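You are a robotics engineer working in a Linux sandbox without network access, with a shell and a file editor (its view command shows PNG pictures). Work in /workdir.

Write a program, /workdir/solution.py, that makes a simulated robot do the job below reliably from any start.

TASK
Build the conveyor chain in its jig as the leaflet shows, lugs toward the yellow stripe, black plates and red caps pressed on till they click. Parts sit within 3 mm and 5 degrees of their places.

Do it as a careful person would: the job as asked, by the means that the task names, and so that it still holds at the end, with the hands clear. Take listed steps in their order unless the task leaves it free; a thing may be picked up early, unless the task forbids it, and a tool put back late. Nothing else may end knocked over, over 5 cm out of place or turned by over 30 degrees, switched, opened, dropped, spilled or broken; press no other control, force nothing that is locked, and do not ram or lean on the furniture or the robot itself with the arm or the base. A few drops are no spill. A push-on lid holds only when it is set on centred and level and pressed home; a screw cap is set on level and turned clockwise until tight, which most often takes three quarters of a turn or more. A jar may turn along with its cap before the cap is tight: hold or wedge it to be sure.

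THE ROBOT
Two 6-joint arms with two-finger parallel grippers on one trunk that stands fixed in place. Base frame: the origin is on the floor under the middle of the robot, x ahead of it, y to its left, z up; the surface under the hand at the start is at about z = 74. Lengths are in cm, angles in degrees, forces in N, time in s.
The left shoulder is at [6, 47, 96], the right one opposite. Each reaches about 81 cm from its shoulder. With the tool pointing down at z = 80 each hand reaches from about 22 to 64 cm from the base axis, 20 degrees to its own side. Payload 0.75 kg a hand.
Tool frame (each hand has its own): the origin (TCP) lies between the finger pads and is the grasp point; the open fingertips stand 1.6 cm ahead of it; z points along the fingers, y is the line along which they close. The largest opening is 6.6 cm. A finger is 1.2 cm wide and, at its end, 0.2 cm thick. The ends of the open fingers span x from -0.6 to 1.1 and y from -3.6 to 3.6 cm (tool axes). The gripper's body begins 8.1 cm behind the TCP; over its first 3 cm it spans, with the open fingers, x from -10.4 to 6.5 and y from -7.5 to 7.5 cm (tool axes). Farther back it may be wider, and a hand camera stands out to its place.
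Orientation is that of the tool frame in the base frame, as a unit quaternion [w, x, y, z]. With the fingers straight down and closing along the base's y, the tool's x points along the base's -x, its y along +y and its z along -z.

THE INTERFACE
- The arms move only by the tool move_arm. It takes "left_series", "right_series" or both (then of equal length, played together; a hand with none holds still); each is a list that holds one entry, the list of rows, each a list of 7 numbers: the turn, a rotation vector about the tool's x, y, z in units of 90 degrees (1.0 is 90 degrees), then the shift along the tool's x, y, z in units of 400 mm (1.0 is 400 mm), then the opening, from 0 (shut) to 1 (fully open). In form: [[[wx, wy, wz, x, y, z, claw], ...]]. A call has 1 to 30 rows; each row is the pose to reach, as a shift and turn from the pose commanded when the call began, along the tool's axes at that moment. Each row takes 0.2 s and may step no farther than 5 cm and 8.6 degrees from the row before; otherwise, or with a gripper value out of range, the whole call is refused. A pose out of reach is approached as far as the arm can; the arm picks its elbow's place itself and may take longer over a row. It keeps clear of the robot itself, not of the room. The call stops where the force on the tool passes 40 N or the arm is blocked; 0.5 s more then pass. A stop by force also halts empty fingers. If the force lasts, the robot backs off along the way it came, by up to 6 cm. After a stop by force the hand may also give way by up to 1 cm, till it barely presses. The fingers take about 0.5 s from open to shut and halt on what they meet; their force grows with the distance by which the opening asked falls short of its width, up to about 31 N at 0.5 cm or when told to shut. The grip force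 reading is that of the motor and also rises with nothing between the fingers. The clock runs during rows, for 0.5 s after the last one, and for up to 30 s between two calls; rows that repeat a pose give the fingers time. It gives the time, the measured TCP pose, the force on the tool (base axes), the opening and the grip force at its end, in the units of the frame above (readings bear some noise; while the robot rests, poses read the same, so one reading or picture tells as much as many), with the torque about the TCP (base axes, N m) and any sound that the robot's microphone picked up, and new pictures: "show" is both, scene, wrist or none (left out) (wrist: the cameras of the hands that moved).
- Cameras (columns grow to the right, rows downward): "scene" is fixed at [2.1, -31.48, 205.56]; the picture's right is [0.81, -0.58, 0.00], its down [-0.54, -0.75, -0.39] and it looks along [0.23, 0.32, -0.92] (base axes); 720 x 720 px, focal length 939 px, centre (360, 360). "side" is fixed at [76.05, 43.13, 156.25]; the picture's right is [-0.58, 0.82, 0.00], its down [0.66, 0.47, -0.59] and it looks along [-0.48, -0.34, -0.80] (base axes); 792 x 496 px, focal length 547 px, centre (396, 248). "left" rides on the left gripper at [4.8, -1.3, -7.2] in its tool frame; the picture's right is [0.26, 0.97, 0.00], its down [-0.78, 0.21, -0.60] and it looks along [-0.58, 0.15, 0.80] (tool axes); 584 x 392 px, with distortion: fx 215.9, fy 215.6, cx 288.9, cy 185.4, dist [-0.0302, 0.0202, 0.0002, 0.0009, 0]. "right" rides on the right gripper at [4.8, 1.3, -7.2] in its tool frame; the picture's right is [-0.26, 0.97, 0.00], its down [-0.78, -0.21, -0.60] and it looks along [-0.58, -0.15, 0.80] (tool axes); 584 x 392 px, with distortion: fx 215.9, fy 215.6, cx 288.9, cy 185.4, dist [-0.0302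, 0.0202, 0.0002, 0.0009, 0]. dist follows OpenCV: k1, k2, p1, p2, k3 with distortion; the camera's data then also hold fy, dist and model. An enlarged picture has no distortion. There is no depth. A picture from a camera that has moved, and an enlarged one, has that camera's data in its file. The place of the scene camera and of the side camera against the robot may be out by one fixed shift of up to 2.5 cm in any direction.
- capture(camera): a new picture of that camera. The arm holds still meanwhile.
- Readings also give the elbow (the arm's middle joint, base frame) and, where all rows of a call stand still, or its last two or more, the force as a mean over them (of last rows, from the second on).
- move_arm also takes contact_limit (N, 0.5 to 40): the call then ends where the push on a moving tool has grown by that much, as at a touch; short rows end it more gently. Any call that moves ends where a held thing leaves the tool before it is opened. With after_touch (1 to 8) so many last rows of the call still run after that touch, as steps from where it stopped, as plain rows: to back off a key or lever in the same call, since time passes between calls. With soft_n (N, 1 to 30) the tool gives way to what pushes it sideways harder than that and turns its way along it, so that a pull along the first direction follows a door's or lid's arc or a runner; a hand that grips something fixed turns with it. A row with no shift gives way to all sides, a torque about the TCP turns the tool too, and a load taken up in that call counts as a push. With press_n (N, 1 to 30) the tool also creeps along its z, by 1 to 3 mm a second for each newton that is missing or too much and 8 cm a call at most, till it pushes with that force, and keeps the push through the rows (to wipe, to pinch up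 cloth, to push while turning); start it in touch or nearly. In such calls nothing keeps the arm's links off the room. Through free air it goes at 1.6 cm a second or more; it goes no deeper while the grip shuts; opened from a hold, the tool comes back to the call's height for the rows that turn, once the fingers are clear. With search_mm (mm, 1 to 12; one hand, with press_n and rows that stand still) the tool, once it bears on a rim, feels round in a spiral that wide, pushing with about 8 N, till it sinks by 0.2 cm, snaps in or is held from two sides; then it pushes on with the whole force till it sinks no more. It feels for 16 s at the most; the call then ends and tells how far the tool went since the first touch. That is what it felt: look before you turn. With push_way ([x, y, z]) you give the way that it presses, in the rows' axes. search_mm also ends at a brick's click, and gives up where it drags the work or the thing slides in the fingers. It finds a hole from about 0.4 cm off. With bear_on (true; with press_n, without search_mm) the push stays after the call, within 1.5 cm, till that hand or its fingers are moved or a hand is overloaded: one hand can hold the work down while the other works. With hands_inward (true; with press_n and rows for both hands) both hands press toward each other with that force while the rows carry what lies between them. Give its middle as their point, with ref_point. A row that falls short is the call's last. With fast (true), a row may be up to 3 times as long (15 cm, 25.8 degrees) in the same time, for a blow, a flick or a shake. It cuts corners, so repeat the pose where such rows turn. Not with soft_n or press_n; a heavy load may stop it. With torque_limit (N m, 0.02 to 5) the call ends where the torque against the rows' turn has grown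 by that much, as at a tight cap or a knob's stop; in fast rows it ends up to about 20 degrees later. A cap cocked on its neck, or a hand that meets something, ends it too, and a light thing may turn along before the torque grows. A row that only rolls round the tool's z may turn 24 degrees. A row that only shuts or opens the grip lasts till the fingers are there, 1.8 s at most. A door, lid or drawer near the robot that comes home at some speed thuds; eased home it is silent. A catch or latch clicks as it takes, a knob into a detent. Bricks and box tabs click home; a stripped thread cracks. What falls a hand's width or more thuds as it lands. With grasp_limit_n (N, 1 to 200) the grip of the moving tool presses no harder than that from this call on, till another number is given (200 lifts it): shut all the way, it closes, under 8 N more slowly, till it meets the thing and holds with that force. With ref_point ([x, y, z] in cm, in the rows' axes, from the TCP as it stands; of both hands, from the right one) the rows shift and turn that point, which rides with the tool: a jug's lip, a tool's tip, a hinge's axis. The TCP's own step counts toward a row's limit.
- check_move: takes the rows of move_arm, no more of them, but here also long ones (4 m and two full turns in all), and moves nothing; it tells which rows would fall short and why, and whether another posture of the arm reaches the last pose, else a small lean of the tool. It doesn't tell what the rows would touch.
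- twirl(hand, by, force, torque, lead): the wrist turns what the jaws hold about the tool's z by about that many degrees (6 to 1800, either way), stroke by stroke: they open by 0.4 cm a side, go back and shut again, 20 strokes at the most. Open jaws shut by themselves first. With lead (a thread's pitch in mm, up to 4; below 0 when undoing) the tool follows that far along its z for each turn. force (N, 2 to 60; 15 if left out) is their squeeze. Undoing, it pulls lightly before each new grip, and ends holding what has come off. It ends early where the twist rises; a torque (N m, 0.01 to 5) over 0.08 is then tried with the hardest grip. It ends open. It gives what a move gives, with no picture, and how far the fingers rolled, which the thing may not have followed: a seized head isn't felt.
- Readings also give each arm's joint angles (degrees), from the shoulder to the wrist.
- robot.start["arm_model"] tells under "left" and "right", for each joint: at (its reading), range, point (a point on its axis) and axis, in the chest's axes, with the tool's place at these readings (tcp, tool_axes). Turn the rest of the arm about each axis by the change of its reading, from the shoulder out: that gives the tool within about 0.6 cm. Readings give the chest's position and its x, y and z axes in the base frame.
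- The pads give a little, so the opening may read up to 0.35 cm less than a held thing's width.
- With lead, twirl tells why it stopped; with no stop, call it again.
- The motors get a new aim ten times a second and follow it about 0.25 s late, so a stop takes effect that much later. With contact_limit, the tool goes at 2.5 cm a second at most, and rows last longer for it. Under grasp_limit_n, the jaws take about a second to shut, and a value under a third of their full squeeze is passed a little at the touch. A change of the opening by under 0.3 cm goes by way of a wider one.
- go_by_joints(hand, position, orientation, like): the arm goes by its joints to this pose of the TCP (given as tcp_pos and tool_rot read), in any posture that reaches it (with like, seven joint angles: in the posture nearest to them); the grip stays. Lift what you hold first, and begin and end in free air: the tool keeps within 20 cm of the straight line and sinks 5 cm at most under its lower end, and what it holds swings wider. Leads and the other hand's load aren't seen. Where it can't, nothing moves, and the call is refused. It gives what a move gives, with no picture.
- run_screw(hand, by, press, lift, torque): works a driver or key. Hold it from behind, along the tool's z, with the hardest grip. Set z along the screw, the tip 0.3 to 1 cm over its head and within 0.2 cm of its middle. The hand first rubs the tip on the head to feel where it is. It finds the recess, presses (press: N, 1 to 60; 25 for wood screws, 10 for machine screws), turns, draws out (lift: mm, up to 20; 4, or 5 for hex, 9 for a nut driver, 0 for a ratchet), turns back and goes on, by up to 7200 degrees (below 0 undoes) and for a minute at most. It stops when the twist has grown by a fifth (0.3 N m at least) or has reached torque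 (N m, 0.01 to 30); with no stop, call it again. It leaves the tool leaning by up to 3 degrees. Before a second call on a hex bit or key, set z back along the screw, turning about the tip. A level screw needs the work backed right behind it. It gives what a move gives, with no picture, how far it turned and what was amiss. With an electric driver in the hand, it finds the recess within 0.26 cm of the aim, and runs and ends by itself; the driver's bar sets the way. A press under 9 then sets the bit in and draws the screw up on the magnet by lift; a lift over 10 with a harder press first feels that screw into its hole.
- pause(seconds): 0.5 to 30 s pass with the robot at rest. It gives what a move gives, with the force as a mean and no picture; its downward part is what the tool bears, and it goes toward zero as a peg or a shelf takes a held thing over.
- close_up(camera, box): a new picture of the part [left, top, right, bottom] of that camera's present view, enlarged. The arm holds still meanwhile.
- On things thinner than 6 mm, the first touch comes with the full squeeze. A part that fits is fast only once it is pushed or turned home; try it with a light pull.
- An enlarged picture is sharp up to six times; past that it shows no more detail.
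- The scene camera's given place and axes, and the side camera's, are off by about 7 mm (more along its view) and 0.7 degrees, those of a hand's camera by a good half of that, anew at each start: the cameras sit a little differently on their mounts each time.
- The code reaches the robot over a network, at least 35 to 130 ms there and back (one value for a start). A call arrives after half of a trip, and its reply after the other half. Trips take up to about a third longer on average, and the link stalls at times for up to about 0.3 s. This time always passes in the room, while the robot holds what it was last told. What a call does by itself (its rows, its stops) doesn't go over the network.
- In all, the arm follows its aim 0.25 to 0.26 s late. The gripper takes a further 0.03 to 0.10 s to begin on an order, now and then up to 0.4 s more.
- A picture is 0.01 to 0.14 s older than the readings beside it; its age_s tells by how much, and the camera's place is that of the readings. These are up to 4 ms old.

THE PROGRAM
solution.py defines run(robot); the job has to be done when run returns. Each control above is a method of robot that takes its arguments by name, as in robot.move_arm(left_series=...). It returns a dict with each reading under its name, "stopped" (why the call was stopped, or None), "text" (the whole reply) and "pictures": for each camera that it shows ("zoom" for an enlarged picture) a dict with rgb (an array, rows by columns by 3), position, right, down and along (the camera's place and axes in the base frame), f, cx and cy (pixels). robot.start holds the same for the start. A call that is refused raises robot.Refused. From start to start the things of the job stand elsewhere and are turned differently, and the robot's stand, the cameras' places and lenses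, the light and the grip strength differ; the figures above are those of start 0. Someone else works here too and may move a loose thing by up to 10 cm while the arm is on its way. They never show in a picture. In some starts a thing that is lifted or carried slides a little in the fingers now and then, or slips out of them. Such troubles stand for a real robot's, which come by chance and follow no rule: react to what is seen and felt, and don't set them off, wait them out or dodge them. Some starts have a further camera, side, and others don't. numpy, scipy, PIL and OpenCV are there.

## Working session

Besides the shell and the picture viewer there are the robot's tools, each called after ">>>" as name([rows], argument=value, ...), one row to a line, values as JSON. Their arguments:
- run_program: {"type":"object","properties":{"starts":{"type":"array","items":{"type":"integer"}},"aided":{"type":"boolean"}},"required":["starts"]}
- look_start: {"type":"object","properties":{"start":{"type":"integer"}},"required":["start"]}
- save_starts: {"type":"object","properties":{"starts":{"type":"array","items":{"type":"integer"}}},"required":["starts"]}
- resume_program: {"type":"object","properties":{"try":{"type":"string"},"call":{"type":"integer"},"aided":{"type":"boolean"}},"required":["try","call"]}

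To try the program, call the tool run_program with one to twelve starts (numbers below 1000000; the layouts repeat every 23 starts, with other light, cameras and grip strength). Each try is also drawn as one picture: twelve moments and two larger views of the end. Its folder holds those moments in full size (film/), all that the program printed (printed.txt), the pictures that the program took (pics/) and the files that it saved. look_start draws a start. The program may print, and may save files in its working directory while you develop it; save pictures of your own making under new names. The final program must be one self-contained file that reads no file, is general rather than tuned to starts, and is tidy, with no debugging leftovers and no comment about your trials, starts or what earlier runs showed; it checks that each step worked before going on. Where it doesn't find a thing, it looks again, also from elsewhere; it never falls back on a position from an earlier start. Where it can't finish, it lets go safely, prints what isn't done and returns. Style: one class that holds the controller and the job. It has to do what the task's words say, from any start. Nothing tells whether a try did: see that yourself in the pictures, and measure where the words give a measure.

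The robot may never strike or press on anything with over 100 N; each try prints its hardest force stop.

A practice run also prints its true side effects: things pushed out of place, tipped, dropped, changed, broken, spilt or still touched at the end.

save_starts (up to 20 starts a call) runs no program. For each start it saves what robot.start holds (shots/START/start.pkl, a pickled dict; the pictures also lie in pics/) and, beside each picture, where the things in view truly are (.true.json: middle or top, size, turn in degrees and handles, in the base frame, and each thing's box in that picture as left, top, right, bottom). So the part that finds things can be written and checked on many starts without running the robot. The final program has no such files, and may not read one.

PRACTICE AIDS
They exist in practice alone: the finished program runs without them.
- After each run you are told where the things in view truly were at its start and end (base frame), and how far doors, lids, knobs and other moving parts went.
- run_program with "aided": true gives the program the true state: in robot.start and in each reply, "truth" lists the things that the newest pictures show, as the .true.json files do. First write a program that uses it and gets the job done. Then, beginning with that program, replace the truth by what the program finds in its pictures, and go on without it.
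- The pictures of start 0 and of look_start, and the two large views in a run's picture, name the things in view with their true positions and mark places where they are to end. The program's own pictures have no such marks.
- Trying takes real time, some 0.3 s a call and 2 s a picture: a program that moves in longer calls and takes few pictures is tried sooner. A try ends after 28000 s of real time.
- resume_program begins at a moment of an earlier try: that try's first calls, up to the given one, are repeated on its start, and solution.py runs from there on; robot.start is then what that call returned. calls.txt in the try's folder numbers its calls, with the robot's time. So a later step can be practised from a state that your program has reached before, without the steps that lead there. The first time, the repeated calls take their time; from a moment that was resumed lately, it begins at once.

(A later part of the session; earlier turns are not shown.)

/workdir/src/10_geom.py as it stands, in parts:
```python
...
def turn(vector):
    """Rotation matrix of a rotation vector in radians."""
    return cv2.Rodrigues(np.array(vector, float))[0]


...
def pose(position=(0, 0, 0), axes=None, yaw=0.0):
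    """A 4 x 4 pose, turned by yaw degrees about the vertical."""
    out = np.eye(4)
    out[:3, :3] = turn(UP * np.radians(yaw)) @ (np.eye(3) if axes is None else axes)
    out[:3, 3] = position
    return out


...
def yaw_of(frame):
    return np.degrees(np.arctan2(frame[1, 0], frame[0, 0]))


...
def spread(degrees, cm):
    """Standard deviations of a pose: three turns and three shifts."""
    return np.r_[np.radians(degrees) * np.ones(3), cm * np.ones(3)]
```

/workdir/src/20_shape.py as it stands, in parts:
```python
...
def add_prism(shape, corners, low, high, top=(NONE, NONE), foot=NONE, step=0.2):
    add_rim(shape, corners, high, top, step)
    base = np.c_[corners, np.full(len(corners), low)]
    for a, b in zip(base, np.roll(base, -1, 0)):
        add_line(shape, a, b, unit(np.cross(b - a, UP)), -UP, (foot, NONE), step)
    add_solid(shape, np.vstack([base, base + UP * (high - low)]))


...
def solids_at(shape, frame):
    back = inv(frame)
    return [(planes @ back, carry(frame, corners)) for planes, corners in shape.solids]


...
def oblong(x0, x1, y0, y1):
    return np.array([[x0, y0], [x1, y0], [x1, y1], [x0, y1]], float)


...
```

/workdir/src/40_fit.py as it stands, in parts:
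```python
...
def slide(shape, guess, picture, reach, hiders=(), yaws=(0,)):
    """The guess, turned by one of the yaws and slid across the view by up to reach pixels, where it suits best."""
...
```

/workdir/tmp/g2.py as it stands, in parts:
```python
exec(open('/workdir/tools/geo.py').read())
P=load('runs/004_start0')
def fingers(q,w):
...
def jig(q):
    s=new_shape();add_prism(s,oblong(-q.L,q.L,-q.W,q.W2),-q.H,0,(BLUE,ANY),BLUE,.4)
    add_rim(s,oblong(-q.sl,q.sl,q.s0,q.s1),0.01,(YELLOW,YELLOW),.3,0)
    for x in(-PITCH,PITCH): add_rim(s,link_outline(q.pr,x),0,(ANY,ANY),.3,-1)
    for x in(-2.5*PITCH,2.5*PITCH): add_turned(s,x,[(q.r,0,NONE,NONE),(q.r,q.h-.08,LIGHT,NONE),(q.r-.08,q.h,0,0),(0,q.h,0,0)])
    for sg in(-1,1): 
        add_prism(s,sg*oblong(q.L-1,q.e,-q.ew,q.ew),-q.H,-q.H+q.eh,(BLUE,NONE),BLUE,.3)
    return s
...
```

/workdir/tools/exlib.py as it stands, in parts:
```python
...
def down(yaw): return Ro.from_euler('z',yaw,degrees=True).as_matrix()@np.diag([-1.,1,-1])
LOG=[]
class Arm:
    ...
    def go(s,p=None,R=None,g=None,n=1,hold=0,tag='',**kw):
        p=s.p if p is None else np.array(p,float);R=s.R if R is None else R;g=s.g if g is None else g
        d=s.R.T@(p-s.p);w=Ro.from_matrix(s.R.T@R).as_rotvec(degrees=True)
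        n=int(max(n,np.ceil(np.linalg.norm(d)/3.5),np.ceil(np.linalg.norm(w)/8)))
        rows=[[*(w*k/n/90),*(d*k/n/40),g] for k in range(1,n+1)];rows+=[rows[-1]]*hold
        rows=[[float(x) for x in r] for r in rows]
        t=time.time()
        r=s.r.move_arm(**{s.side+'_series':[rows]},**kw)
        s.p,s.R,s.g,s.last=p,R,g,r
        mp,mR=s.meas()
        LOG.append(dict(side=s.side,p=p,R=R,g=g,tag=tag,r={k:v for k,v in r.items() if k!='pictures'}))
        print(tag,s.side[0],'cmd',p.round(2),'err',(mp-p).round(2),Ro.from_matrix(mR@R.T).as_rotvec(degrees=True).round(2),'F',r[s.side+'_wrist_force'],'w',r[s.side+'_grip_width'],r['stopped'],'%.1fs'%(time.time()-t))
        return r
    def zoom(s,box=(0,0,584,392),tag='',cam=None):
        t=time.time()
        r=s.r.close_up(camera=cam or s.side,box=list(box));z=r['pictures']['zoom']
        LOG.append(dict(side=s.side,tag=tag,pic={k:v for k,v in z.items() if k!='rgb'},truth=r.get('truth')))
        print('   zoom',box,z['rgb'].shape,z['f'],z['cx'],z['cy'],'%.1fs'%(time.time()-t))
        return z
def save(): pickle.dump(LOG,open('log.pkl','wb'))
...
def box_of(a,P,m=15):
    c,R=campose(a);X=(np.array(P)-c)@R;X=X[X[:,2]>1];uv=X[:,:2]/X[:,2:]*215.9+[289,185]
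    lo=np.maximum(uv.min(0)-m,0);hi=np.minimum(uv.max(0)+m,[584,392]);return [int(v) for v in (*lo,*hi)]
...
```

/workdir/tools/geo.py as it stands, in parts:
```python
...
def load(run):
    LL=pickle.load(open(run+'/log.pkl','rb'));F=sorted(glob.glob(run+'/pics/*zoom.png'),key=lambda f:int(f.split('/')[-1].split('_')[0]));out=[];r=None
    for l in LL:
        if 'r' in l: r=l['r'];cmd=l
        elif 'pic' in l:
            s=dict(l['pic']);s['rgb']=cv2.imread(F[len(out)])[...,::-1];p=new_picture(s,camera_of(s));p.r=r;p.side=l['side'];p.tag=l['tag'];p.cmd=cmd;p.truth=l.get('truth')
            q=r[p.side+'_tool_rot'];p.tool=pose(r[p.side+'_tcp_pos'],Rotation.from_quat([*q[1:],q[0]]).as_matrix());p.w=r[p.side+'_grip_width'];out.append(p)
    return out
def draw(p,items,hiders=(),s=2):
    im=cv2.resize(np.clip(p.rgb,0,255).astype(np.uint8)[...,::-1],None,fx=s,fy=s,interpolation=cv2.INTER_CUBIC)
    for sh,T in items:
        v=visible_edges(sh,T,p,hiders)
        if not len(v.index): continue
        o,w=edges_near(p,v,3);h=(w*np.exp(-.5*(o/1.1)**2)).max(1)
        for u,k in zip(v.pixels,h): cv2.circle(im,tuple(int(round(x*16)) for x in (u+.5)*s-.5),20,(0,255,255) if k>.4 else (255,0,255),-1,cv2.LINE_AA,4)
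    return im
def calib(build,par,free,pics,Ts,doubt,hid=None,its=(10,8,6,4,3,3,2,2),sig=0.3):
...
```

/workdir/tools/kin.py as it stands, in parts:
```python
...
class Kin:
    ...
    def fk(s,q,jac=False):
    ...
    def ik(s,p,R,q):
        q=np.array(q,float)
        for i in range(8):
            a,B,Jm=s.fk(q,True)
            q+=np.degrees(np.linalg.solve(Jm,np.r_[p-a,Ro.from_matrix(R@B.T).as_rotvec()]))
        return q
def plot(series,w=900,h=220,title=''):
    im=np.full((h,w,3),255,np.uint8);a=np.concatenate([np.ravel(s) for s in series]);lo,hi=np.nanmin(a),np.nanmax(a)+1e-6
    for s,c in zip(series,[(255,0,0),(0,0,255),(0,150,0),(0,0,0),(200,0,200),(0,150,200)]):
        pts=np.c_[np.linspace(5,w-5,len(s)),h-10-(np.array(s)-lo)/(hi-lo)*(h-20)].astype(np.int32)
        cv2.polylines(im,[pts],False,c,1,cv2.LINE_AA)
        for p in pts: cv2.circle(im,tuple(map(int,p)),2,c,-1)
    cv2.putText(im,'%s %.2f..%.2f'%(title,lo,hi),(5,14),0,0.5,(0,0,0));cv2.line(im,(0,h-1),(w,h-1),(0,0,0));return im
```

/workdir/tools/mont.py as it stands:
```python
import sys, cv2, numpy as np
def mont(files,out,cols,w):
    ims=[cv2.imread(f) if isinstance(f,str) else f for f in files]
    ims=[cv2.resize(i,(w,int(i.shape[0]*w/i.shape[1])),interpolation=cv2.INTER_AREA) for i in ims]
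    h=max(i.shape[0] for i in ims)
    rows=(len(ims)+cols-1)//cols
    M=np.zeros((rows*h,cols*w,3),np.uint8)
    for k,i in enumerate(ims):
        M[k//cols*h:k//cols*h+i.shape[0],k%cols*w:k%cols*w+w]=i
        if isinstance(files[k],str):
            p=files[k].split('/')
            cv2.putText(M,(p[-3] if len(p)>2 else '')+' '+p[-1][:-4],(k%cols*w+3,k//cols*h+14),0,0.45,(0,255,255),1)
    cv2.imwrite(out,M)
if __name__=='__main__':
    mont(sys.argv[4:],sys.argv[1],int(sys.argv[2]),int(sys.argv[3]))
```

View /workdir/tmp/a.jpg

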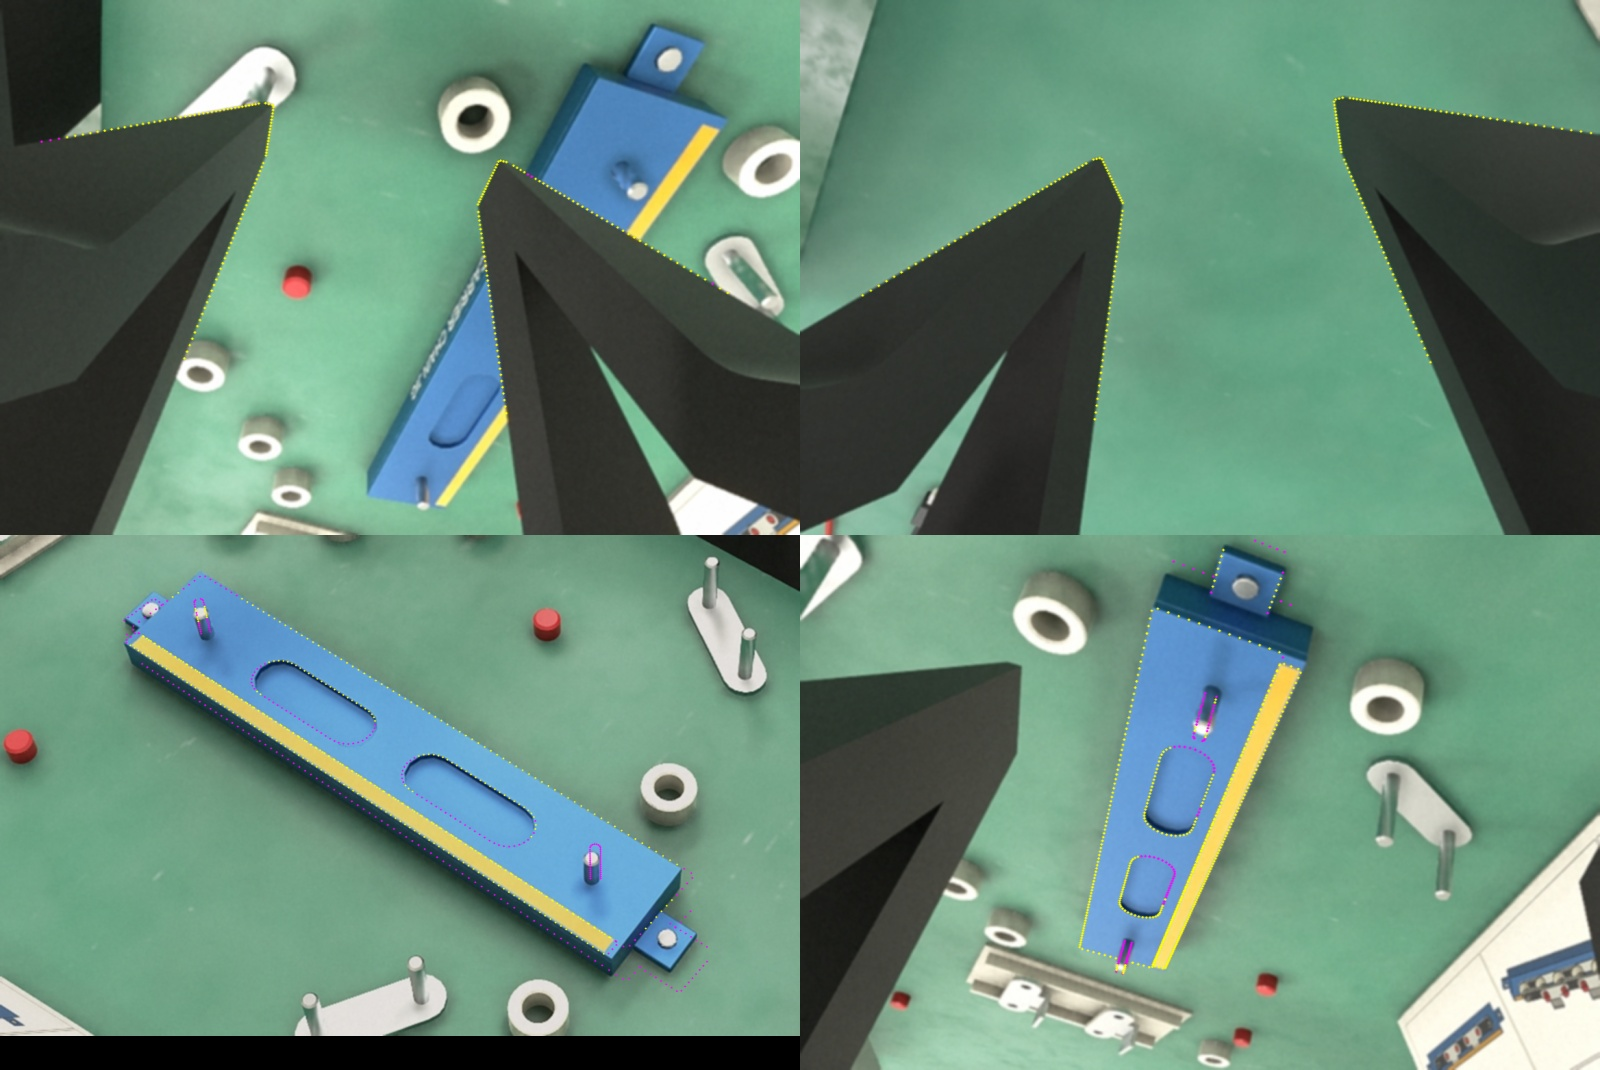

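```bash
cd /workdir; cat > tmp/g3.py <<'E'
__name__='x';exec(open('/workdir/tmp/g2.py').read())
fp={'a': 0.51, 'kx': 0.266, 'y0': -0.0, 'ki': 0.089, 't': 0.17, 'ko': 0.345}
jp=dict(L=16.1,W=3,W2=3,H=1.8,sl=15.6,s0=2.08,s1=2.9,pr=1.26,r=.38,h=1.8,e=18.3,ew=1.1,eh=.4)
sh=jig(SimpleNamespace(**jp));idx=[i for i,p in enumerate(P) if p.tag=='jig'];T=pose([42.3,2.5,76],yaw=-100);out=[]
TF=pose([.48,0,-.3],turn([0,.06,0]))
for i in idx:
    p=P[i];h=solids_at(fingers(SimpleNamespace(**fp),p.w-.3),p.tool@TF)
    S=slide(sh,T,p,int(p.f*.1) if i<75 else 70,h,yaws=(-6,-3,0,3,6));f=fit(sh,S,[p],spread(2,1),16,h);f=fit(sh,f.pose,[p],spread(2,1),6,h)
    out.append((i,f,h))
print([(i,round(f.score,2),f.count) for i,f,h in out])
good=[o for o in out if o[1].score>.62 and o[1].count>300]
pics=[P[o[0]] for o in good];hid=[o[2] for o in good]
par,Ts=calib(jig,jp,list(jp),pics,[o[1].pose for o in good],spread(3,1),hid,(8,6,4,3,3,2,2))
mont([draw(pics[i],[(jig(SimpleNamespace(**par)),Ts[i])],hid[i]) for i in(-1,1)],'tmp/a.jpg',2,800)
D=[]
for o,p,T2,h in zip(good,pics,Ts,hid):
    f=fit(jig(SimpleNamespace(**par)),T2,[p],spread(3,2),3,h)
    if o[0]<75: D.append(dict(side=p.side,cam=p.camera,J=f.pose,info=f.information,q=p.r[p.side+'_joint angles'],tool=p.tool))
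    else: print(f.pose[:3,3],yaw_of(f.pose))
pickle.dump(D,open('tmp/kin0.pkl','wb'));print(len(D))
E
python3 tmp/g3.py
```

```text
[(16, 0.68, 610), (17, 0.65, 622), (18, 0.69, 707), (19, 0.74, 604), (20, 0.66, 664), (21, 0.7, 621), (22, 0.7, 639), (23, 0.68, 578), (24, 0.68, 597), (25, 0.69, 607), (26, 0.69, 678), (27, 0.65, 512), (28, 0.68, 672), (29, 0.66, 469), (30, 0.65, 700), (31, 0.69, 503), (32, 0.68, 643), (33, 0.7, 633), (34, 0.66, 700), (35, 0.63, 619), (36, 0.64, 618), (37, 0.68, 629), (38, 0.7, 618), (39, 0.71, 510), (40, 0.69, 700), (41, 0.7, 632), (49, 0.71, 707), (50, 0.7, 621), (51, 0.69, 708), (52, 0.75, 406), (53, 0.71, 512), (54, 0.67, 453), (55, 0.73, 462), (56, 0.67, 651), (57, 0.68, 709), (58, 0.7, 605), (59, 0.61, 688), (60, 0.39, 688), (61, 0.63, 688), (62, 0.7, 521), (63, 0.65, 698), (64, 0.68, 572), (65, 0.3, 604), (66, 0.69, 498), (67, 0.68, 688), (68, 0.68, 602), (69, 0.75, 454), (70, 0.64, 674), (71, 0.67, 610), (72, 0.65, 696), (73, 0.66, 389), (74, 0.68, 672), (75, 0.12, 732), (76, 0.67, 727)]
L=15.980(0.005) W=2.976(0.002) W2=2.104(0.002) H=1.936(0.003) sl=15.509(0.007) s0=2.099(0.002) s1=2.949(0.003) pr=1.245(0.001) r=0.253(0.002) h=2.168(0.009) e=18.151(0.007) ew=1.165(0.004) eh=0.413(0.009) score [0.84 0.78 0.78 0.86 0.82 0.81 0.82 0.89 0.88 0.88 0.82 0.84 0.85 0.77 0.73 0.81 0.81 0.85 0.77 0.77 0.79 0.78 0.84 0.86 0.79 0.82 0.85 0.87 0.83 0.84 0.88 0.84 0.88 0.85 0.88 0.89 0.84 0.76 0.85
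 0.87 0.86 0.87 0.85 0.9  0.84 0.82 0.84 0.86 0.87 0.69]
[40.617  5.645 77.359] -90.42848337945199
49
```

View /workdir/tmp/a.jpg

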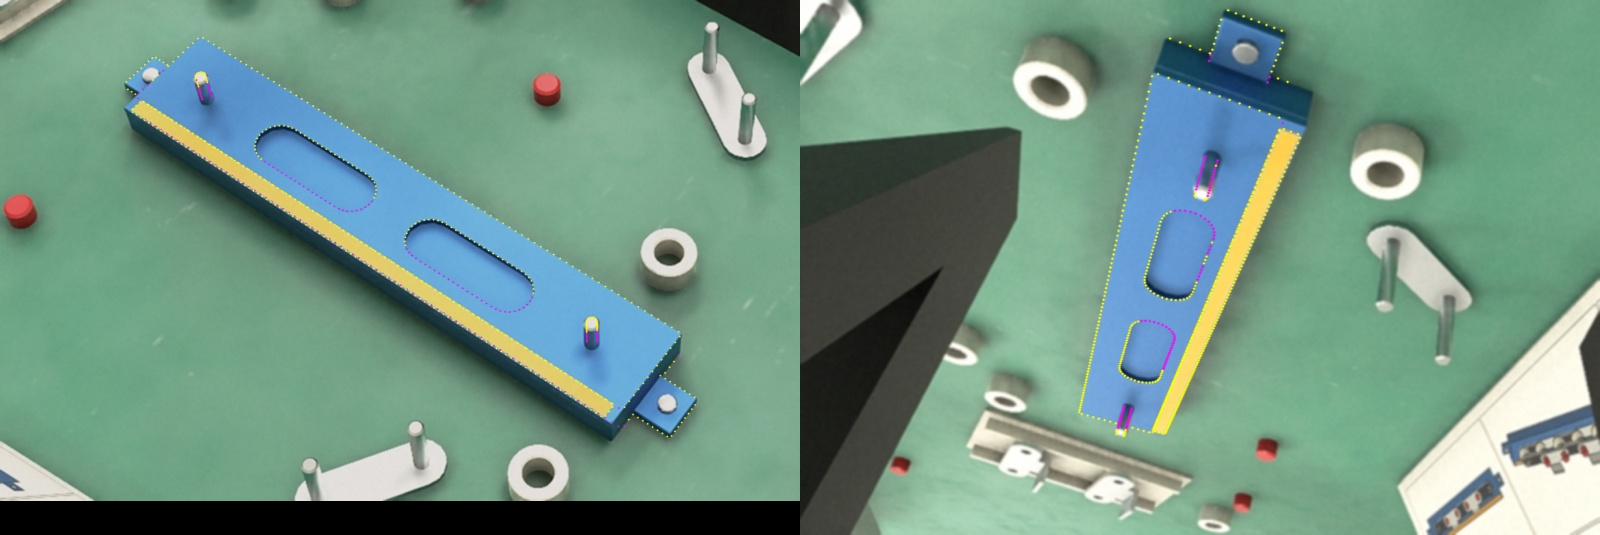

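```bash
cd /workdir; python3 - <<'E'
s=open('tmp/g2.py').read()
s=s.replace("add_prism(s,oblong(-q.L,q.L,-q.W,q.W2),-q.H,0,(BLUE,ANY),BLUE,.4)","add_prism(s,oblong(-q.L,q.L,-q.W,q.W),-q.H,0,(BLUE,NONE),BLUE,.4);s.edges=s.edges[(s.edges[:,1]<2)|(s.edges[:,2]<-.5)]").replace("(q.r,q.h-.08,LIGHT,NONE)","(q.r,q.h-.08,ANY,ANY)")
open('tmp/g2.py','w').write(s)
s=open('tmp/g3.py').read()
s=s.replace("jp=dict(L=16.1,W=3,W2=3,H=1.8,sl=15.6,s0=2.08,s1=2.9,pr=1.26,r=.38,h=1.8,e=18.3,ew=1.1,eh=.4)","jp=dict(L=16,W=3,H=2,sl=15.5,s0=2.1,s1=2.95,pr=1.26,r=.39,h=2.1,e=18.2,ew=1.2,eh=.4)").replace("print([(i,round","0 and print([(i,round").replace("(8,6,4,3,3,2,2)","(3,3,2,2)")
open('tmp/g3.py','w').write(s)
E
python3 tmp/g3.py | head -1 | cut -c1-220; cat > tmp/g4.py <<'E'
exec(open('/workdir/tools/geo.py').read())
from kin import Kin,J as JI
from scipy.optimize import least_squares
s=pickle.load(open('shots/0/start.pkl','rb'));D=pickle.load(open('tmp/kin0.pkl','rb'))
for side in('left','right'):
    K=Kin(s['arm_model'][side],np.array(s['chest position']));d=[x for x in D if x['side']==side]
    for x in d: x['qq']=np.array(x['q'])[JI];x['fk']=pose(*K.fk(x['qq']));x['S']=np.linalg.cholesky(x['info']+np.eye(6)*1e-3).T;x['Jm']=K.fk(x['qq'],True)[2]
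    print(side,'raw',np.array([np.r_[np.degrees(gap(x['J'],pose(yaw=-90))[:3]),x['J'][:3,3]] for x in d]).mean(0),np.array([np.r_[np.degrees(gap(x['J'],pose(yaw=-90))[:3]),x['J'][:3,3]] for x in d]).std(0))
    def model(v,x):
        q=x['qq'];a=np.radians(q);dq=v[12:18].copy()
        dq[1]+=v[18]*np.sin(a[1])+v[19]*np.sin(a[1]+a[2]);dq[2]+=v[20]*np.sin(a[1]+a[2]);dq+=v[21:27]*np.radians(q-[50,20,90,0,70,0])
        return pose(*K.fk(q+dq))@inv(x['fk'])@x['tool']@pose(v[9:12],turn(np.radians(v[6:9])))@inv(x['tool'])
    for name,free in(('base',range(6)),('base+mount',range(12)),('+off',range(18)),('+grav',range(21)),('+scale',range(27))):
        free=list(free)
        def res(u,raw=False):
            v=np.zeros(27);v[free]=u;JT=pose(v[3:6]+[41,4,76],turn(np.radians(v[:3]))@turn([0,0,-np.pi/2]));out=[]
            for x in d:
                C=model(v,x);E=inv(C)@JT
                if raw: g=gap(JT@inv(x['J'])@x['tool'],C@x['tool']);out.append(np.r_[np.degrees(g[:3]),g[3:],gap(E,x['J'])[3:]])
                else: out.append(x['S']@gap(E,x['J']))
            return np.array(out) if raw else np.r_[np.concatenate(out),u/2]
        r=least_squares(res,np.zeros(len(free)));print('  ',name,'chi',np.sqrt((r.fun**2).mean()).round(2),res(r.x,True).std(0).round(2))
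        if name in('base+mount','+off','+grav','+scale'): print('        ',r.x.round(2))
E
python3 tmp/g4.py
```

```text
L=15.997(0.005) W=2.974(0.003) H=1.972(0.005) sl=15.538(0.006) s0=2.101(0.002) s1=2.958(0.003) pr=1.258(0.001) r=0.368(0.001) h=1.985(0.005) e=18.175(0.006) ew=1.162(0.004) eh=0.456(0.010) score [0.86 0.82 0.81 0.88 0.84
left raw [-0.336 -0.515 -1.745 41.612  4.252 76.211] [0.707 0.484 0.259 0.315 0.579 0.371]
   base chi 24.68 [0.7  0.49 0.27 0.38 0.32 0.3  0.31 0.58 0.37]
   base+mount chi 11.72 [0.62 0.4  0.28 0.18 0.09 0.37 0.19 0.32 0.27]
         [-1.19 -1.78 -0.38  1.36  0.06  0.05  0.44 -0.78 -1.41 -0.14  0.13  0.48]
   +off chi 1.81 [0.14 0.34 0.13 0.08 0.16 0.17 0.03 0.16 0.09]
         [ 0.29  0.47 -0.38  0.49  0.46 -0.33 -0.05 -0.06 -0.53 -0.28 -0.04  0.04  0.27  0.66 -0.02  0.16  0.78  1.08]
   +grav chi 1.63 [0.12 0.33 0.12 0.09 0.14 0.17 0.03 0.15 0.08]
         [ 0.16  0.37 -0.4   0.52  0.42 -0.27 -0.04 -0.15 -1.84 -0.24 -0.04  0.12  0.26  0.18  0.45  0.17  0.88 -0.26 -0.07  0.46 -0.62]
   +scale chi 1.26 [0.12 0.34 0.13 0.1  0.14 0.15 0.03 0.13 0.07]
         [-0.03  0.22 -0.39  0.53  0.39 -0.2  -0.01 -0.33 -1.58 -0.18 -0.04  0.21  0.26 -0.05  0.96  0.16  0.8   0.01 -1.45  0.98 -1.04 -0.03  1.2  -0.02  0.06  0.07 -0.01]
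right raw [-2.083 -1.88  -0.029 43.028  3.562 76.774] [1.342 1.029 0.809 0.579 0.906 1.151]
   base chi 61.82 [1.34 1.03 0.81 0.39 0.29 0.51 0.58 0.91 1.15]
   base+mount chi 43.64 [2.11 2.53 0.9  1.31 1.03 1.05 0.83 0.75 0.84]
         [-4.39  3.79 -4.85  1.77 -1.94  0.24  1.23  4.45  4.64 -1.9   1.22 -0.64]
   +off chi 17.34 [0.6  1.64 0.24 0.87 0.37 0.48 0.4  0.39 0.51]
         [ -2.31   2.03  -0.17   0.45   1.    -3.25   1.4    1.36 -37.15   0.09   1.47   1.04  -0.09   1.27   1.43   2.71  -3.27  37.04]
   +grav chi 16.83 [0.62 1.48 0.25 0.77 0.4  0.41 0.33 0.41 0.47]
         [ -1.71   1.43  -0.31   0.63   1.32  -3.09   1.19   0.86 -34.97   0.16   1.37   1.45  -0.01  -0.54   1.85   2.63  -3.22  35.12  -0.59   2.26  -1.09]
   +scale chi 10.79 [0.53 1.09 0.48 0.47 0.38 0.29 0.17 0.26 0.29]
         [ -1.5    0.73   0.12   0.33   0.78  -2.6    0.48   0.59 -18.56  -0.32   0.77   1.3   -0.31   1.4   -5.55   2.97  -1.68  17.95   9.83  -4.45   7.     1.7   -7.83   0.81  -0.8   -0.67   0.63]
```

```bash
cd /workdir; sed -i "s/r=least_squares(res,np.zeros(len(free)));/r=least_squares(res,np.zeros(len(free)),loss='soft_l1');print(np.sqrt((r.fun[:6*len(d)].reshape(-1,6)**2).mean(1)).round(1));/; s/(('base',range(6)),('base+mount',range(12)),/(/; s/for side in('left','right')/for side in('right',)/" tmp/g4.py; cat >> tmp/g4.py <<'E'
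    for x,e in zip(d,res(r.x,True)): print(x['qq'].round(0),e[:6].round(2))
E
python3 tmp/g4.py
```

```text
right raw [-2.083 -1.88  -0.029 43.028  3.562 76.774] [1.342 1.029 0.809 0.579 0.906 1.151]
[ 6.1  1.8 96.8  6.2  8.3  6.5 11.6  2.8  4.8  7.2  2.3  2.9  8.3  4.3  3.4  1.4 26.4  6.2  3.   7.1  3.1 61.1  4.  15.2  3.4]
   +off chi 22.9 [0.67 1.01 0.12 0.4  0.24 0.43 0.23 0.4  0.49]
         [-0.75  0.43  0.25  0.76  1.19 -1.21  0.18  0.37 -8.51 -0.28  0.45  0.74 -0.24  0.58  0.19  2.87 -1.78  7.46]
[ 5.2  2.  97.   6.4  6.5  6.5 10.2  5.8  3.7  7.   2.1  2.7  8.8  2.4  3.3  1.8 26.6  9.8  2.6  5.8  5.6 61.4  2.7 13.5  3.6]
   +grav chi 22.73 [0.68 0.98 0.12 0.39 0.23 0.43 0.23 0.39 0.49]
         [-0.74  0.4   0.19  0.73  1.21 -1.33  0.17  0.3  -5.77 -0.26  0.41  0.88 -0.21  1.25 -0.93  2.89 -1.81  4.77 -0.07 -0.64  1.19]
[ 5.1  3.1 50.1  6.3  4.5 19.1 13.4  2.   1.1  8.1  1.3 12.3  4.4  6.3  2.5  1.2  4.1  6.4  2.9 11.7  4.4 34.1  7.1 12.   0.5]
   +scale chi 13.06 [0.49 0.88 0.33 0.39 0.23 0.32 0.17 0.28 0.33]
         [-0.67  0.61  0.54  0.86  1.39 -2.12  0.04  0.21 -5.92 -0.44  0.38  1.12 -0.53  2.64 -5.69  3.06 -2.03  4.42  6.46 -3.69  6.07  0.67 -5.52  0.6  -0.31 -0.49  0.47]
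[ 50.   4. 108.   0.  67. -16.] [ 0.14 -0.38  0.07  0.1   0.04 -0.28]
[ 46. -34. 142.   2.  46.  -3.] [ 0.15 -0.31  0.23 -0.01  0.01 -0.21]
[ 56.  56.  16.  -0. 110.  78.] [ 1.3  -1.85  0.45 -0.6   0.25  1.07]
[ 55.  43.  40.  -0.  98. -65.] [-0.65  1.11 -0.55  0.35  0.34 -0.18]
[81. 28. 64. -0. 90. 85.] [-0.08 -0.13  0.59 -0.18 -0.38  0.02]
[ 77.  53.  16.  -5. 112. 105.] [-0.57  0.    0.44 -0.48 -0.27 -0.03]
[ 79.  47.  40.   2.  94. 101.] [-0.62 -0.06  0.71 -0.33 -0.33 -0.19]
[ 73.  -8. 111.   2.  77.  34.] [-0.13  0.    0.02  0.02  0.08  0.  ]
[ 90.  -2. 107. -17.  69.  77.] [ 0.21 -0.14  0.39  0.09 -0.31 -0.15]
[107.   0. 126.   1.  52.  75.] [ 0.25  0.38  0.21  0.19 -0.12  0.1 ]
[116.   5. 126. -31.  53. 114.] [-0.04 -0.13  0.02 -0.13 -0.09 -0.06]
[96. 20. 92.  2. 68. 85.] [ 0.24  0.13  0.41  0.07 -0.09  0.19]
[ 55.  37.  49.   2.  94. -54.] [-1.35  3.66 -0.51  1.41  0.6   0.53]
[78. 23. 83.  2. 75. 62.] [ 0.16 -0.11  0.41 -0.03 -0.16  0.04]
[64. 20. 94. -0. 60. 19.] [ 0.19 -0.24  0.13 -0.01 -0.12 -0.08]
[ 66.   6. 112.   2.  62.   8.] [ 0.19  0.07  0.12  0.09 -0.13 -0.06]
[ 73.  55.  14.  -1. 111.  97.] [ 0.13 -0.21  0.43 -0.39 -0.09  0.26]
[104. -28. 128.   1.  78.  61.] [0.17 0.22 0.04 0.24 0.18 0.02]
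[59. 25. 89.  3. 62. -4.] [ 0.17 -0.03 -0.03  0.09 -0.03 -0.07]
[61. 36. 63.  2. 81. 42.] [-0.11 -0.36  0.39 -0.24 -0.24 -0.19]
[ 91.   3. 124. -30.  44.  82.] [ 0.13 -0.28  0.36 -0.01 -0.38 -0.18]
[ 65.  55.  15.   2. 111. 113.] [ 0.93 -0.81  0.73 -0.53  0.28  0.84]
[119.  -1. 107. -24.  78. 104.] [ 0.03  0.01 -0.14  0.13  0.08  0.05]
[72. 37. 55.  2. 88. 99.] [-0.38 -0.24  0.75 -0.46 -0.19 -0.12]
[ 84. -14. 120. -13.  64.  59.] [-0.03 -0.08  0.05 -0.01 -0.01 -0.04]
```

```bash
cd /workdir
(cat tools/exlib.py | sed 's/^        print(.*$//'; grep -v '^def plot' tools/kin.py | sed '/^    im=np.full/,$d'; cat <<'E'
def run(robot):
    L=Arm(robot,'left');R=Arm(robot,'right');t0=time.time()
    R.go([30,-40,100],down(0))
    jig=np.array([41.5,4.4,75]);ends=[jig+[a,b,0] for a in(-3,3) for b in(-18,18)]
    rng=np.random.default_rng(1)
    for a,sg in((L,1),(R,-1)):
        K=Kin(robot.start['arm_model'][a.side],np.array(robot.start['chest position']))
        qq=lambda:np.array(a.last[a.side+'_joint angles'])[J]
        def goq(q,**k): a.go(*K.fk(q),**k);LOG[-1]['q']=q.copy()
        for g in(1,.4): a.go(g=g,hold=2);a.zoom((160,90,420,290),tag='finger')
        a.go(g=1)
        n=0
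        while n<24:
            p=np.array([rng.uniform(22,52),sg*rng.uniform(-14,42),rng.uniform(83,92)])
            d=jig-p;yaw=np.degrees(np.arctan2(d[1],d[0]))+rng.uniform(-10,10)
            yaw=(yaw+sg*50+180)%360-180-sg*50
            if abs(yaw+sg*50)>150: continue
            try: q=K.ik(p,down(-sg*50),[50,30,80,0,70,0])
            except Exception: continue
            if not(25<q[2]<150 and -12<q[1]<66 and np.linalg.norm(K.fk(q)[0]-p)<.01): continue
            n+=1;a.go((p+a.p)/2,down(-sg*50));a.go(p,down(yaw),hold=2)
            a.zoom(box_of(a,ends,25),tag='jig')
        a.go([38,sg*10,88],down(-sg*50));a.go([41.5,4.4-2*(sg<0),83],down(-sg*90),hold=2)
        q0=K.ik(a.p,a.R,qq());q=q0.copy();amp=np.array([.6,1.6,1.5,.9,.9,1.]);dr=np.ones(6)
        for k in range(70):
            dr=np.where(np.abs(q-q0)>amp,-np.sign(q-q0),dr)
            q+=dr*amp*rng.uniform(0.03,.3,6)*(rng.random(6)>.2)
            goq(q,tag='step');a.zoom((130,0,460,220),tag='step')
        a.go([30,sg*40,100],down(0))
    save();print(time.time()-t0)
E
) > solution.py
```

```text
(no output)
```

>>> run_program(starts=[23,46,69])

```text
start 23: the program ran to its end; ended at 340 s after 441 calls; force stops 0; side effects: none; picture: runs/005_start23/film.png
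truly, at the start (base frame, cm): pin link middle [53.6, 12.6, 76.1], turned -33.0 degrees; lug plate middle [35.9, -24.3, 76.4], turned -100.0 degrees; pin link middle [25.2, 14.3, 76.1], turned 56.0 degrees; lug plate middle [43.3, -25.7, 76.4], turned -103.0 degrees; bush link middle [31.3, 41.1, 75.2], turned -93.0 degrees; bush link middle [30.5, 30.4, 75.2], turned -94.0 degrees; bush link middle [24.2, 37.9, 75.2], turned -80.0 degrees; white chain roller middle [34.1, -13.8, 74.8], turned -100.0 degrees; white chain roller middle [49.0, 19.1, 74.8], turned -102.0 degrees; white chain roller middle [30.9, -8.3, 74.8], turned 50.0 degrees; white chain roller middle [35.5, 17.4, 74.8], turned 45.0 degrees; white chain roller middle [52.6, -28.6, 74.8], turned -93.0 degrees; white chain roller middle [26.2, -2.1, 74.8], turned 130.0 degrees; red pin cap middle [30.3, 5.8, 74.6], turned -44.0 degrees; red pin cap middle [53.8, -23.7, 74.6], turned -129.0 degrees; red pin cap middle [24.8, -36.3, 74.6], turned -121.0 degrees
truly, at the end (base frame, cm): pin link middle [53.6, 12.6, 76.1], turned -33.0 degrees; lug plate middle [35.9, -24.3, 76.4], turned -100.0 degrees; pin link middle [25.2, 14.3, 76.1], turned 56.0 degrees; lug plate middle [43.3, -25.7, 76.4], turned -103.0 degrees; bush link middle [31.3, 41.1, 75.2], turned -93.0 degrees; bush link middle [30.5, 30.4, 75.2], turned -94.0 degrees; bush link middle [24.2, 37.9, 75.2], turned -80.0 degrees; white chain roller middle [34.1, -13.8, 74.8], turned -100.0 degrees; white chain roller middle [49.0, 19.1, 74.8], turned -102.0 degrees; white chain roller middle [30.9, -8.3, 74.8], turned 50.0 degrees; white chain roller middle [35.5, 17.4, 74.8], turned 45.0 degrees; white chain roller middle [52.6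, -28.6, 74.8], turned -93.0 degrees; white chain roller middle [26.2, -2.1, 74.8], turned 130.0 degrees; red pin cap middle [30.3, 5.8, 74.6], turned -44.0 degrees; red pin cap middle [53.8, -23.7, 74.6], turned -129.0 degrees; red pin cap middle [24.8, -36.3, 74.6], turned -121.0 degrees
388.3177559375763

start 46: the program ran to its end; ended at 341 s after 441 calls; force stops 0; side effects: none; picture: runs/005_start46/film.png
truly, at the start (base frame, cm): pin link middle [53.6, 12.6, 76.1], turned -33.0 degrees; lug plate middle [35.9, -24.3, 76.4], turned -100.0 degrees; pin link middle [25.2, 14.3, 76.1], turned 56.0 degrees; lug plate middle [43.3, -25.7, 76.4], turned -103.0 degrees; bush link middle [31.3, 41.1, 75.2], turned -93.0 degrees; bush link middle [30.5, 30.4, 75.2], turned -94.0 degrees; bush link middle [24.2, 38.0, 75.2], turned -80.0 degrees; white chain roller middle [34.1, -13.8, 74.8], turned -100.0 degrees; white chain roller middle [49.0, 19.2, 74.8], turned -102.0 degrees; white chain roller middle [30.9, -8.3, 74.8], turned 50.0 degrees; white chain roller middle [35.5, 17.4, 74.8], turned 45.0 degrees; white chain roller middle [52.6, -28.6, 74.8], turned -93.0 degrees; white chain roller middle [26.2, -2.1, 74.8], turned 130.0 degrees; red pin cap middle [30.3, 5.8, 74.6], turned -44.0 degrees; red pin cap middle [53.8, -23.6, 74.6], turned -129.0 degrees; red pin cap middle [24.8, -36.3, 74.6], turned -121.0 degrees
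truly, at the end (base frame, cm): pin link middle [53.6, 12.6, 76.1], turned -33.0 degrees; lug plate middle [35.9, -24.3, 76.4], turned -100.0 degrees; pin link middle [25.2, 14.3, 76.1], turned 56.0 degrees; lug plate middle [43.3, -25.7, 76.4], turned -103.0 degrees; bush link middle [31.3, 41.1, 75.2], turned -93.0 degrees; bush link middle [30.5, 30.4, 75.2], turned -94.0 degrees; bush link middle [24.2, 38.0, 75.2], turned -80.0 degrees; white chain roller middle [34.1, -13.8, 74.8], turned -100.0 degrees; white chain roller middle [49.0, 19.2, 74.8], turned -102.0 degrees; white chain roller middle [30.9, -8.3, 74.8], turned 50.0 degrees; white chain roller middle [35.5, 17.4, 74.8], turned 45.0 degrees; white chain roller middle [52.6, -28.6, 74.8], turned -93.0 degrees; white chain roller middle [26.2, -2.1, 74.8], turned 130.0 degrees; red pin cap middle [30.3, 5.8, 74.6], turned -44.0 degrees; red pin cap middle [53.8, -23.6, 74.6], turned -129.0 degrees; red pin cap middle [24.8, -36.3, 74.6], turned -121.0 degrees
383.03744649887085

start 69: the program ran to its end; ended at 331 s after 441 calls; force stops 0; side effects: none; picture: runs/005_start69/film.png
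truly, at the start (base frame, cm): pin link middle [53.6, 12.6, 76.1], turned -33.0 degrees; lug plate middle [35.9, -24.3, 76.4], turned -100.0 degrees; pin link middle [25.2, 14.3, 76.1], turned 56.0 degrees; lug plate middle [43.3, -25.7, 76.4], turned -103.0 degrees; bush link middle [31.3, 41.1, 75.2], turned -93.0 degrees; bush link middle [30.5, 30.4, 75.2], turned -94.0 degrees; bush link middle [24.2, 37.9, 75.2], turned -80.0 degrees; white chain roller middle [34.1, -13.8, 74.8], turned -100.0 degrees; white chain roller middle [49.0, 19.1, 74.8], turned -102.0 degrees; white chain roller middle [30.9, -8.3, 74.8], turned 50.0 degrees; white chain roller middle [35.5, 17.4, 74.8], turned 45.0 degrees; white chain roller middle [52.6, -28.6, 74.8], turned -93.0 degrees; white chain roller middle [26.2, -2.1, 74.8], turned 130.0 degrees; red pin cap middle [30.3, 5.8, 74.6], turned -44.0 degrees; red pin cap middle [53.8, -23.7, 74.6], turned -129.0 degrees; red pin cap middle [24.8, -36.3, 74.6], turned -121.0 degrees
truly, at the end (base frame, cm): pin link middle [53.6, 12.6, 76.1], turned -33.0 degrees; lug plate middle [35.9, -24.3, 76.4], turned -100.0 degrees; pin link middle [25.2, 14.3, 76.1], turned 56.0 degrees; lug plate middle [43.3, -25.7, 76.4], turned -103.0 degrees; bush link middle [31.3, 41.1, 75.2], turned -93.0 degrees; bush link middle [30.5, 30.4, 75.2], turned -94.0 degrees; bush link middle [24.2, 37.9, 75.2], turned -80.0 degrees; white chain roller middle [34.1, -13.8, 74.8], turned -100.0 degrees; white chain roller middle [49.0, 19.1, 74.8], turned -102.0 degrees; white chain roller middle [30.9, -8.3, 74.8], turned 50.0 degrees; white chain roller middle [35.5, 17.4, 74.8], turned 45.0 degrees; white chain roller middle [52.6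, -28.6, 74.8], turned -93.0 degrees; white chain roller middle [26.2, -2.1, 74.8], turned 130.0 degrees; red pin cap middle [30.3, 5.8, 74.6], turned -44.0 degrees; red pin cap middle [53.8, -23.7, 74.6], turned -129.0 degrees; red pin cap middle [24.8, -36.3, 74.6], turned -121.0 degrees
385.89344549179077
```

```bash
ls /workdir/runs
```

```text
002_start0
003_start0
004_start0
005_start23
005_start46
005_start69
```

```bash
cd /workdir; cat > tmp/g5.py <<'E'
__name__='x';exec(open('/workdir/tmp/g2.py').read().replace("P=load('runs/004_start0')",""))
fp={'a': 0.51, 'kx': 0.266, 'y0': -0.0, 'ki': 0.089, 't': 0.17, 'ko': 0.345}
jp=dict(L=16,W=2.975,H=1.98,sl=15.54,s0=2.1,s1=2.958,pr=1.26,r=.38,h=2.0,e=18.18,ew=1.17,eh=.45)
sh=jig(SimpleNamespace(**jp));T=pose([41.5,4.4,76],yaw=-90.4);TF=pose([.48,0,-.3],turn([0,.06,0]))
for st in(23,46,69):
  P=load('runs/005_start%d'%st);D=[];prev=None
  for p in P:
    if p.tag=='finger': continue
    h=solids_at(fingers(SimpleNamespace(**fp),p.w-.8),p.tool@TF)
    if prev is None or p.tag=='jig':
        S=slide(sh,T,p,int(p.f*.12),h,yaws=(-6,-3,0,3,6));f=fit(sh,S,[p],spread(2,1),16,h);f=fit(sh,f.pose,[p],spread(2,1),8,h)
    else: f=prev
    f=fit(sh,f.pose,[p],spread(2,1),5,h);prev=f if p.tag=='step' else None
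    D.append(dict(side=p.side,tag=p.tag,cam=p.camera,J=f.pose,info=f.information,score=f.score,n=f.count,q=p.r[p.side+'_joint angles'],tool=p.tool,c=p.cmd.get('q'),F=p.r[p.side+'_wrist_force']+p.r[p.side+'_moment'],t=p.r['time_s']))
  print(st,np.percentile([d['score'] for d in D],[0,5,50,100]));pickle.dump(D,open('tmp/kin%d.pkl'%st,'wb'));del P
E
python3 tmp/g5.py; python3 - <<'E'
s=open('tmp/g4.py').read()
s=s.replace("D=pickle.load(open('tmp/kin0.pkl','rb'))","").replace("for side in('right',):","for st,side in[(a,b) for a in(23,46,69) for b in('left','right')]:\n    D=[x for x in pickle.load(open('tmp/kin%d.pkl'%st,'rb')) if x['tag']=='jig' and x['score']>.65]")
s=s.replace("print(np.sqrt((r.fun[:6*len(d)].reshape(-1,6)**2).mean(1)).round(1));","").replace("('+grav',range(21)),","").replace("    for x,e in zip(d,res","    for x,e in zip([],res").replace("if name in('base+mount','+off','+grav','+scale')","if name=='+off'")
open('tmp/g4b.py','w').write(s)
E
python3 tmp/g4b.py
```

```text
23 [0.669 0.717 0.869 0.915]
46 [0.007 0.021 0.822 0.904]
69 [0.01  0.031 0.827 0.894]
left raw [-0.833 -0.902 -1.713 42.101  4.083 76.216] [0.259 0.398 0.12  0.216 0.203 0.168]
   +off chi 1.25 [0.15 0.37 0.1  0.08 0.08 0.14 0.04 0.09 0.08]
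         [-0.06  0.25 -0.39  0.49  0.53 -0.92  0.21  0.19 -0.68  0.23 -0.33  0.82  0.28  0.09  0.03  0.15  1.04  0.83]
   +scale chi 0.98 [0.15 0.37 0.1  0.08 0.07 0.13 0.02 0.07 0.06]
right raw [-2.55  -0.777  1.11  41.926  3.803 75.448] [0.203 1.066 0.486 0.778 0.31  0.823]
   +off chi 1.13 [0.12 0.39 0.1  0.08 0.15 0.17 0.04 0.16 0.09]
         [-0.28  0.04  0.58  1.16  1.15 -0.23 -0.11  0.21 -2.75 -0.2  -0.09  0.31 -0.28  0.4  -0.4   2.75 -1.19  1.88]
   +scale chi 0.97 [0.13 0.39 0.1  0.08 0.14 0.16 0.04 0.15 0.08]
left raw [-0.472 -0.954 -1.747 41.927  4.138 76.103] [0.314 0.465 0.1   0.186 0.24  0.156]
   +off chi 1.04 [0.12 0.32 0.08 0.07 0.06 0.13 0.03 0.07 0.06]
         [-0.08  0.15 -0.29  0.42  0.41 -0.27  0.39 -0.24 -1.71  0.03 -0.29  0.13  0.27  0.06  0.26  0.14  0.8  -0.09]
   +scale chi 0.91 [0.12 0.32 0.09 0.07 0.06 0.12 0.02 0.07 0.06]
right raw [-2.659 -0.413  0.661 42.149  3.781 75.182] [0.263 0.982 0.493 0.692 0.252 0.848]
   +off chi 0.89 [0.07 0.19 0.05 0.05 0.08 0.09 0.03 0.08 0.05]
         [-0.25  0.15  0.6   1.2   1.15  0.06  0.16  0.03 -0.8  -0.1  -0.04 -0.18 -0.27  0.37 -0.31  2.79 -1.32 -0.56]
   +scale chi 0.76 [0.07 0.18 0.06 0.05 0.08 0.08 0.02 0.08 0.05]
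left raw [-1.064 -0.915 -2.473 41.518  3.402 76.318] [0.249 0.27  0.128 0.702 0.602 0.175]
   +off chi 1.11 [0.13 0.21 0.11 0.05 0.07 0.11 0.04 0.07 0.06]
         [ 0.12  0.41 -0.36  0.53  0.44  0.18  0.18  0.48 -2.66  0.64  0.39 -0.59  0.3   0.39  0.1   0.11  0.9  -0.34]
   +scale chi 0.88 [0.13 0.21 0.11 0.04 0.06 0.1  0.03 0.05 0.05]
right raw [-2.9   -0.351  0.527 41.985  3.71  74.781] [0.378 0.972 0.472 0.655 0.301 0.922]
   +off chi 1.05 [0.08 0.24 0.08 0.05 0.08 0.09 0.04 0.08 0.06]
         [-0.24  0.04  0.61  1.18  1.19 -0.53  0.21 -0.3  -1.06 -0.17 -0.22  0.18 -0.3   0.37 -0.39  2.81 -1.19 -0.48]
   +scale chi 0.76 [0.08 0.25 0.09 0.06 0.08 0.09 0.03 0.07 0.05]
```

```bash
cd /workdir; cat > tmp/g6.py <<'E'
exec(open('/workdir/tools/geo.py').read())
from kin import Kin,J as JI,plot
s=pickle.load(open('shots/0/start.pkl','rb'));ims=[]
for st,side in[(a,b) for a in(23,46,69) for b in('left','right')]:
    D=[x for x in pickle.load(open('tmp/kin%d.pkl'%st,'rb')) if x['tag']=='step' and x['side']==side]
    if min(x['score'] for x in D)<.5: print(st,side,'lost');continue
    K=Kin(s['arm_model'][side],np.array(s['chest position']))
    M=np.mean([inv(x['cam'])@x['tool'] for x in D],0);J0=D[0]['J']
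    true=np.array([(J0@inv(x['J'])@x['cam']@M)[:3,3] for x in D]);cam=np.array([(x['cam']@M)[:3,3] for x in D]);tcp=np.array([x['tool'][:3,3] for x in D]);Q=np.array([np.array(x['q'])[JI] for x in D]);fk=np.array([K.fk(q)[0] for q in Q])
    # a point at jig level below the tool
    pt=np.array([0,0,7.,1]);tr2=np.array([(J0@inv(x['J'])@x['cam']@M@pt)[:3] for x in D]);c2=np.array([(x['cam']@M@pt)[:3] for x in D])
    print(st,side,'true-cam',(true-cam).std(0),'low',(tr2-c2).std(0),'true-tcp',(true-tcp).std(0),'true-fk',(true-fk).std(0),'cam-tcp',(cam-tcp).std(0))
    if len(ims)<2:
        C=np.array([x['c'] for x in D]);ik=lambda T,q:K.ik(T[:3,3],Rotation.from_matrix(T[:3,:3]).as_matrix(),q)
        Qc=np.array([ik(x['cam']@M,q) for x,q in zip(D,Q)]);Qc+=(Q-Qc).mean(0)
        ims.append(np.vstack([plot([C[:,j],Qc[:,j],Q[:,j]],800,150,'j%d'%j) for j in range(6)]+[plot(list((tr2-c2).T),800,150,'true-cam xyz')]))
cv2.imwrite('tmp/a.png',np.hstack(ims))
E
python3 tmp/g6.py
```

```text
23 left true-cam [0.042 0.032 0.027] low [0.036 0.018 0.028] true-tcp [0.044 0.031 0.023] true-fk [0.046 0.039 0.037] cam-tcp [0.022 0.021 0.03 ]
23 right true-cam [0.095 0.05  0.085] low [0.041 0.065 0.087] true-tcp [0.092 0.047 0.062] true-fk [0.098 0.049 0.078] cam-tcp [0.018 0.018 0.049]
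46 left true-cam [0.034 0.023 0.018] low [0.037 0.017 0.017] true-tcp [0.035 0.022 0.021] true-fk [0.037 0.034 0.034] cam-tcp [0.02  0.023 0.028]
46 right lost
69 left true-cam [0.045 0.03  0.017] low [0.038 0.018 0.017] true-tcp [0.044 0.031 0.027] true-fk [0.049 0.034 0.036] cam-tcp [0.024 0.02  0.035]
69 right lost
```

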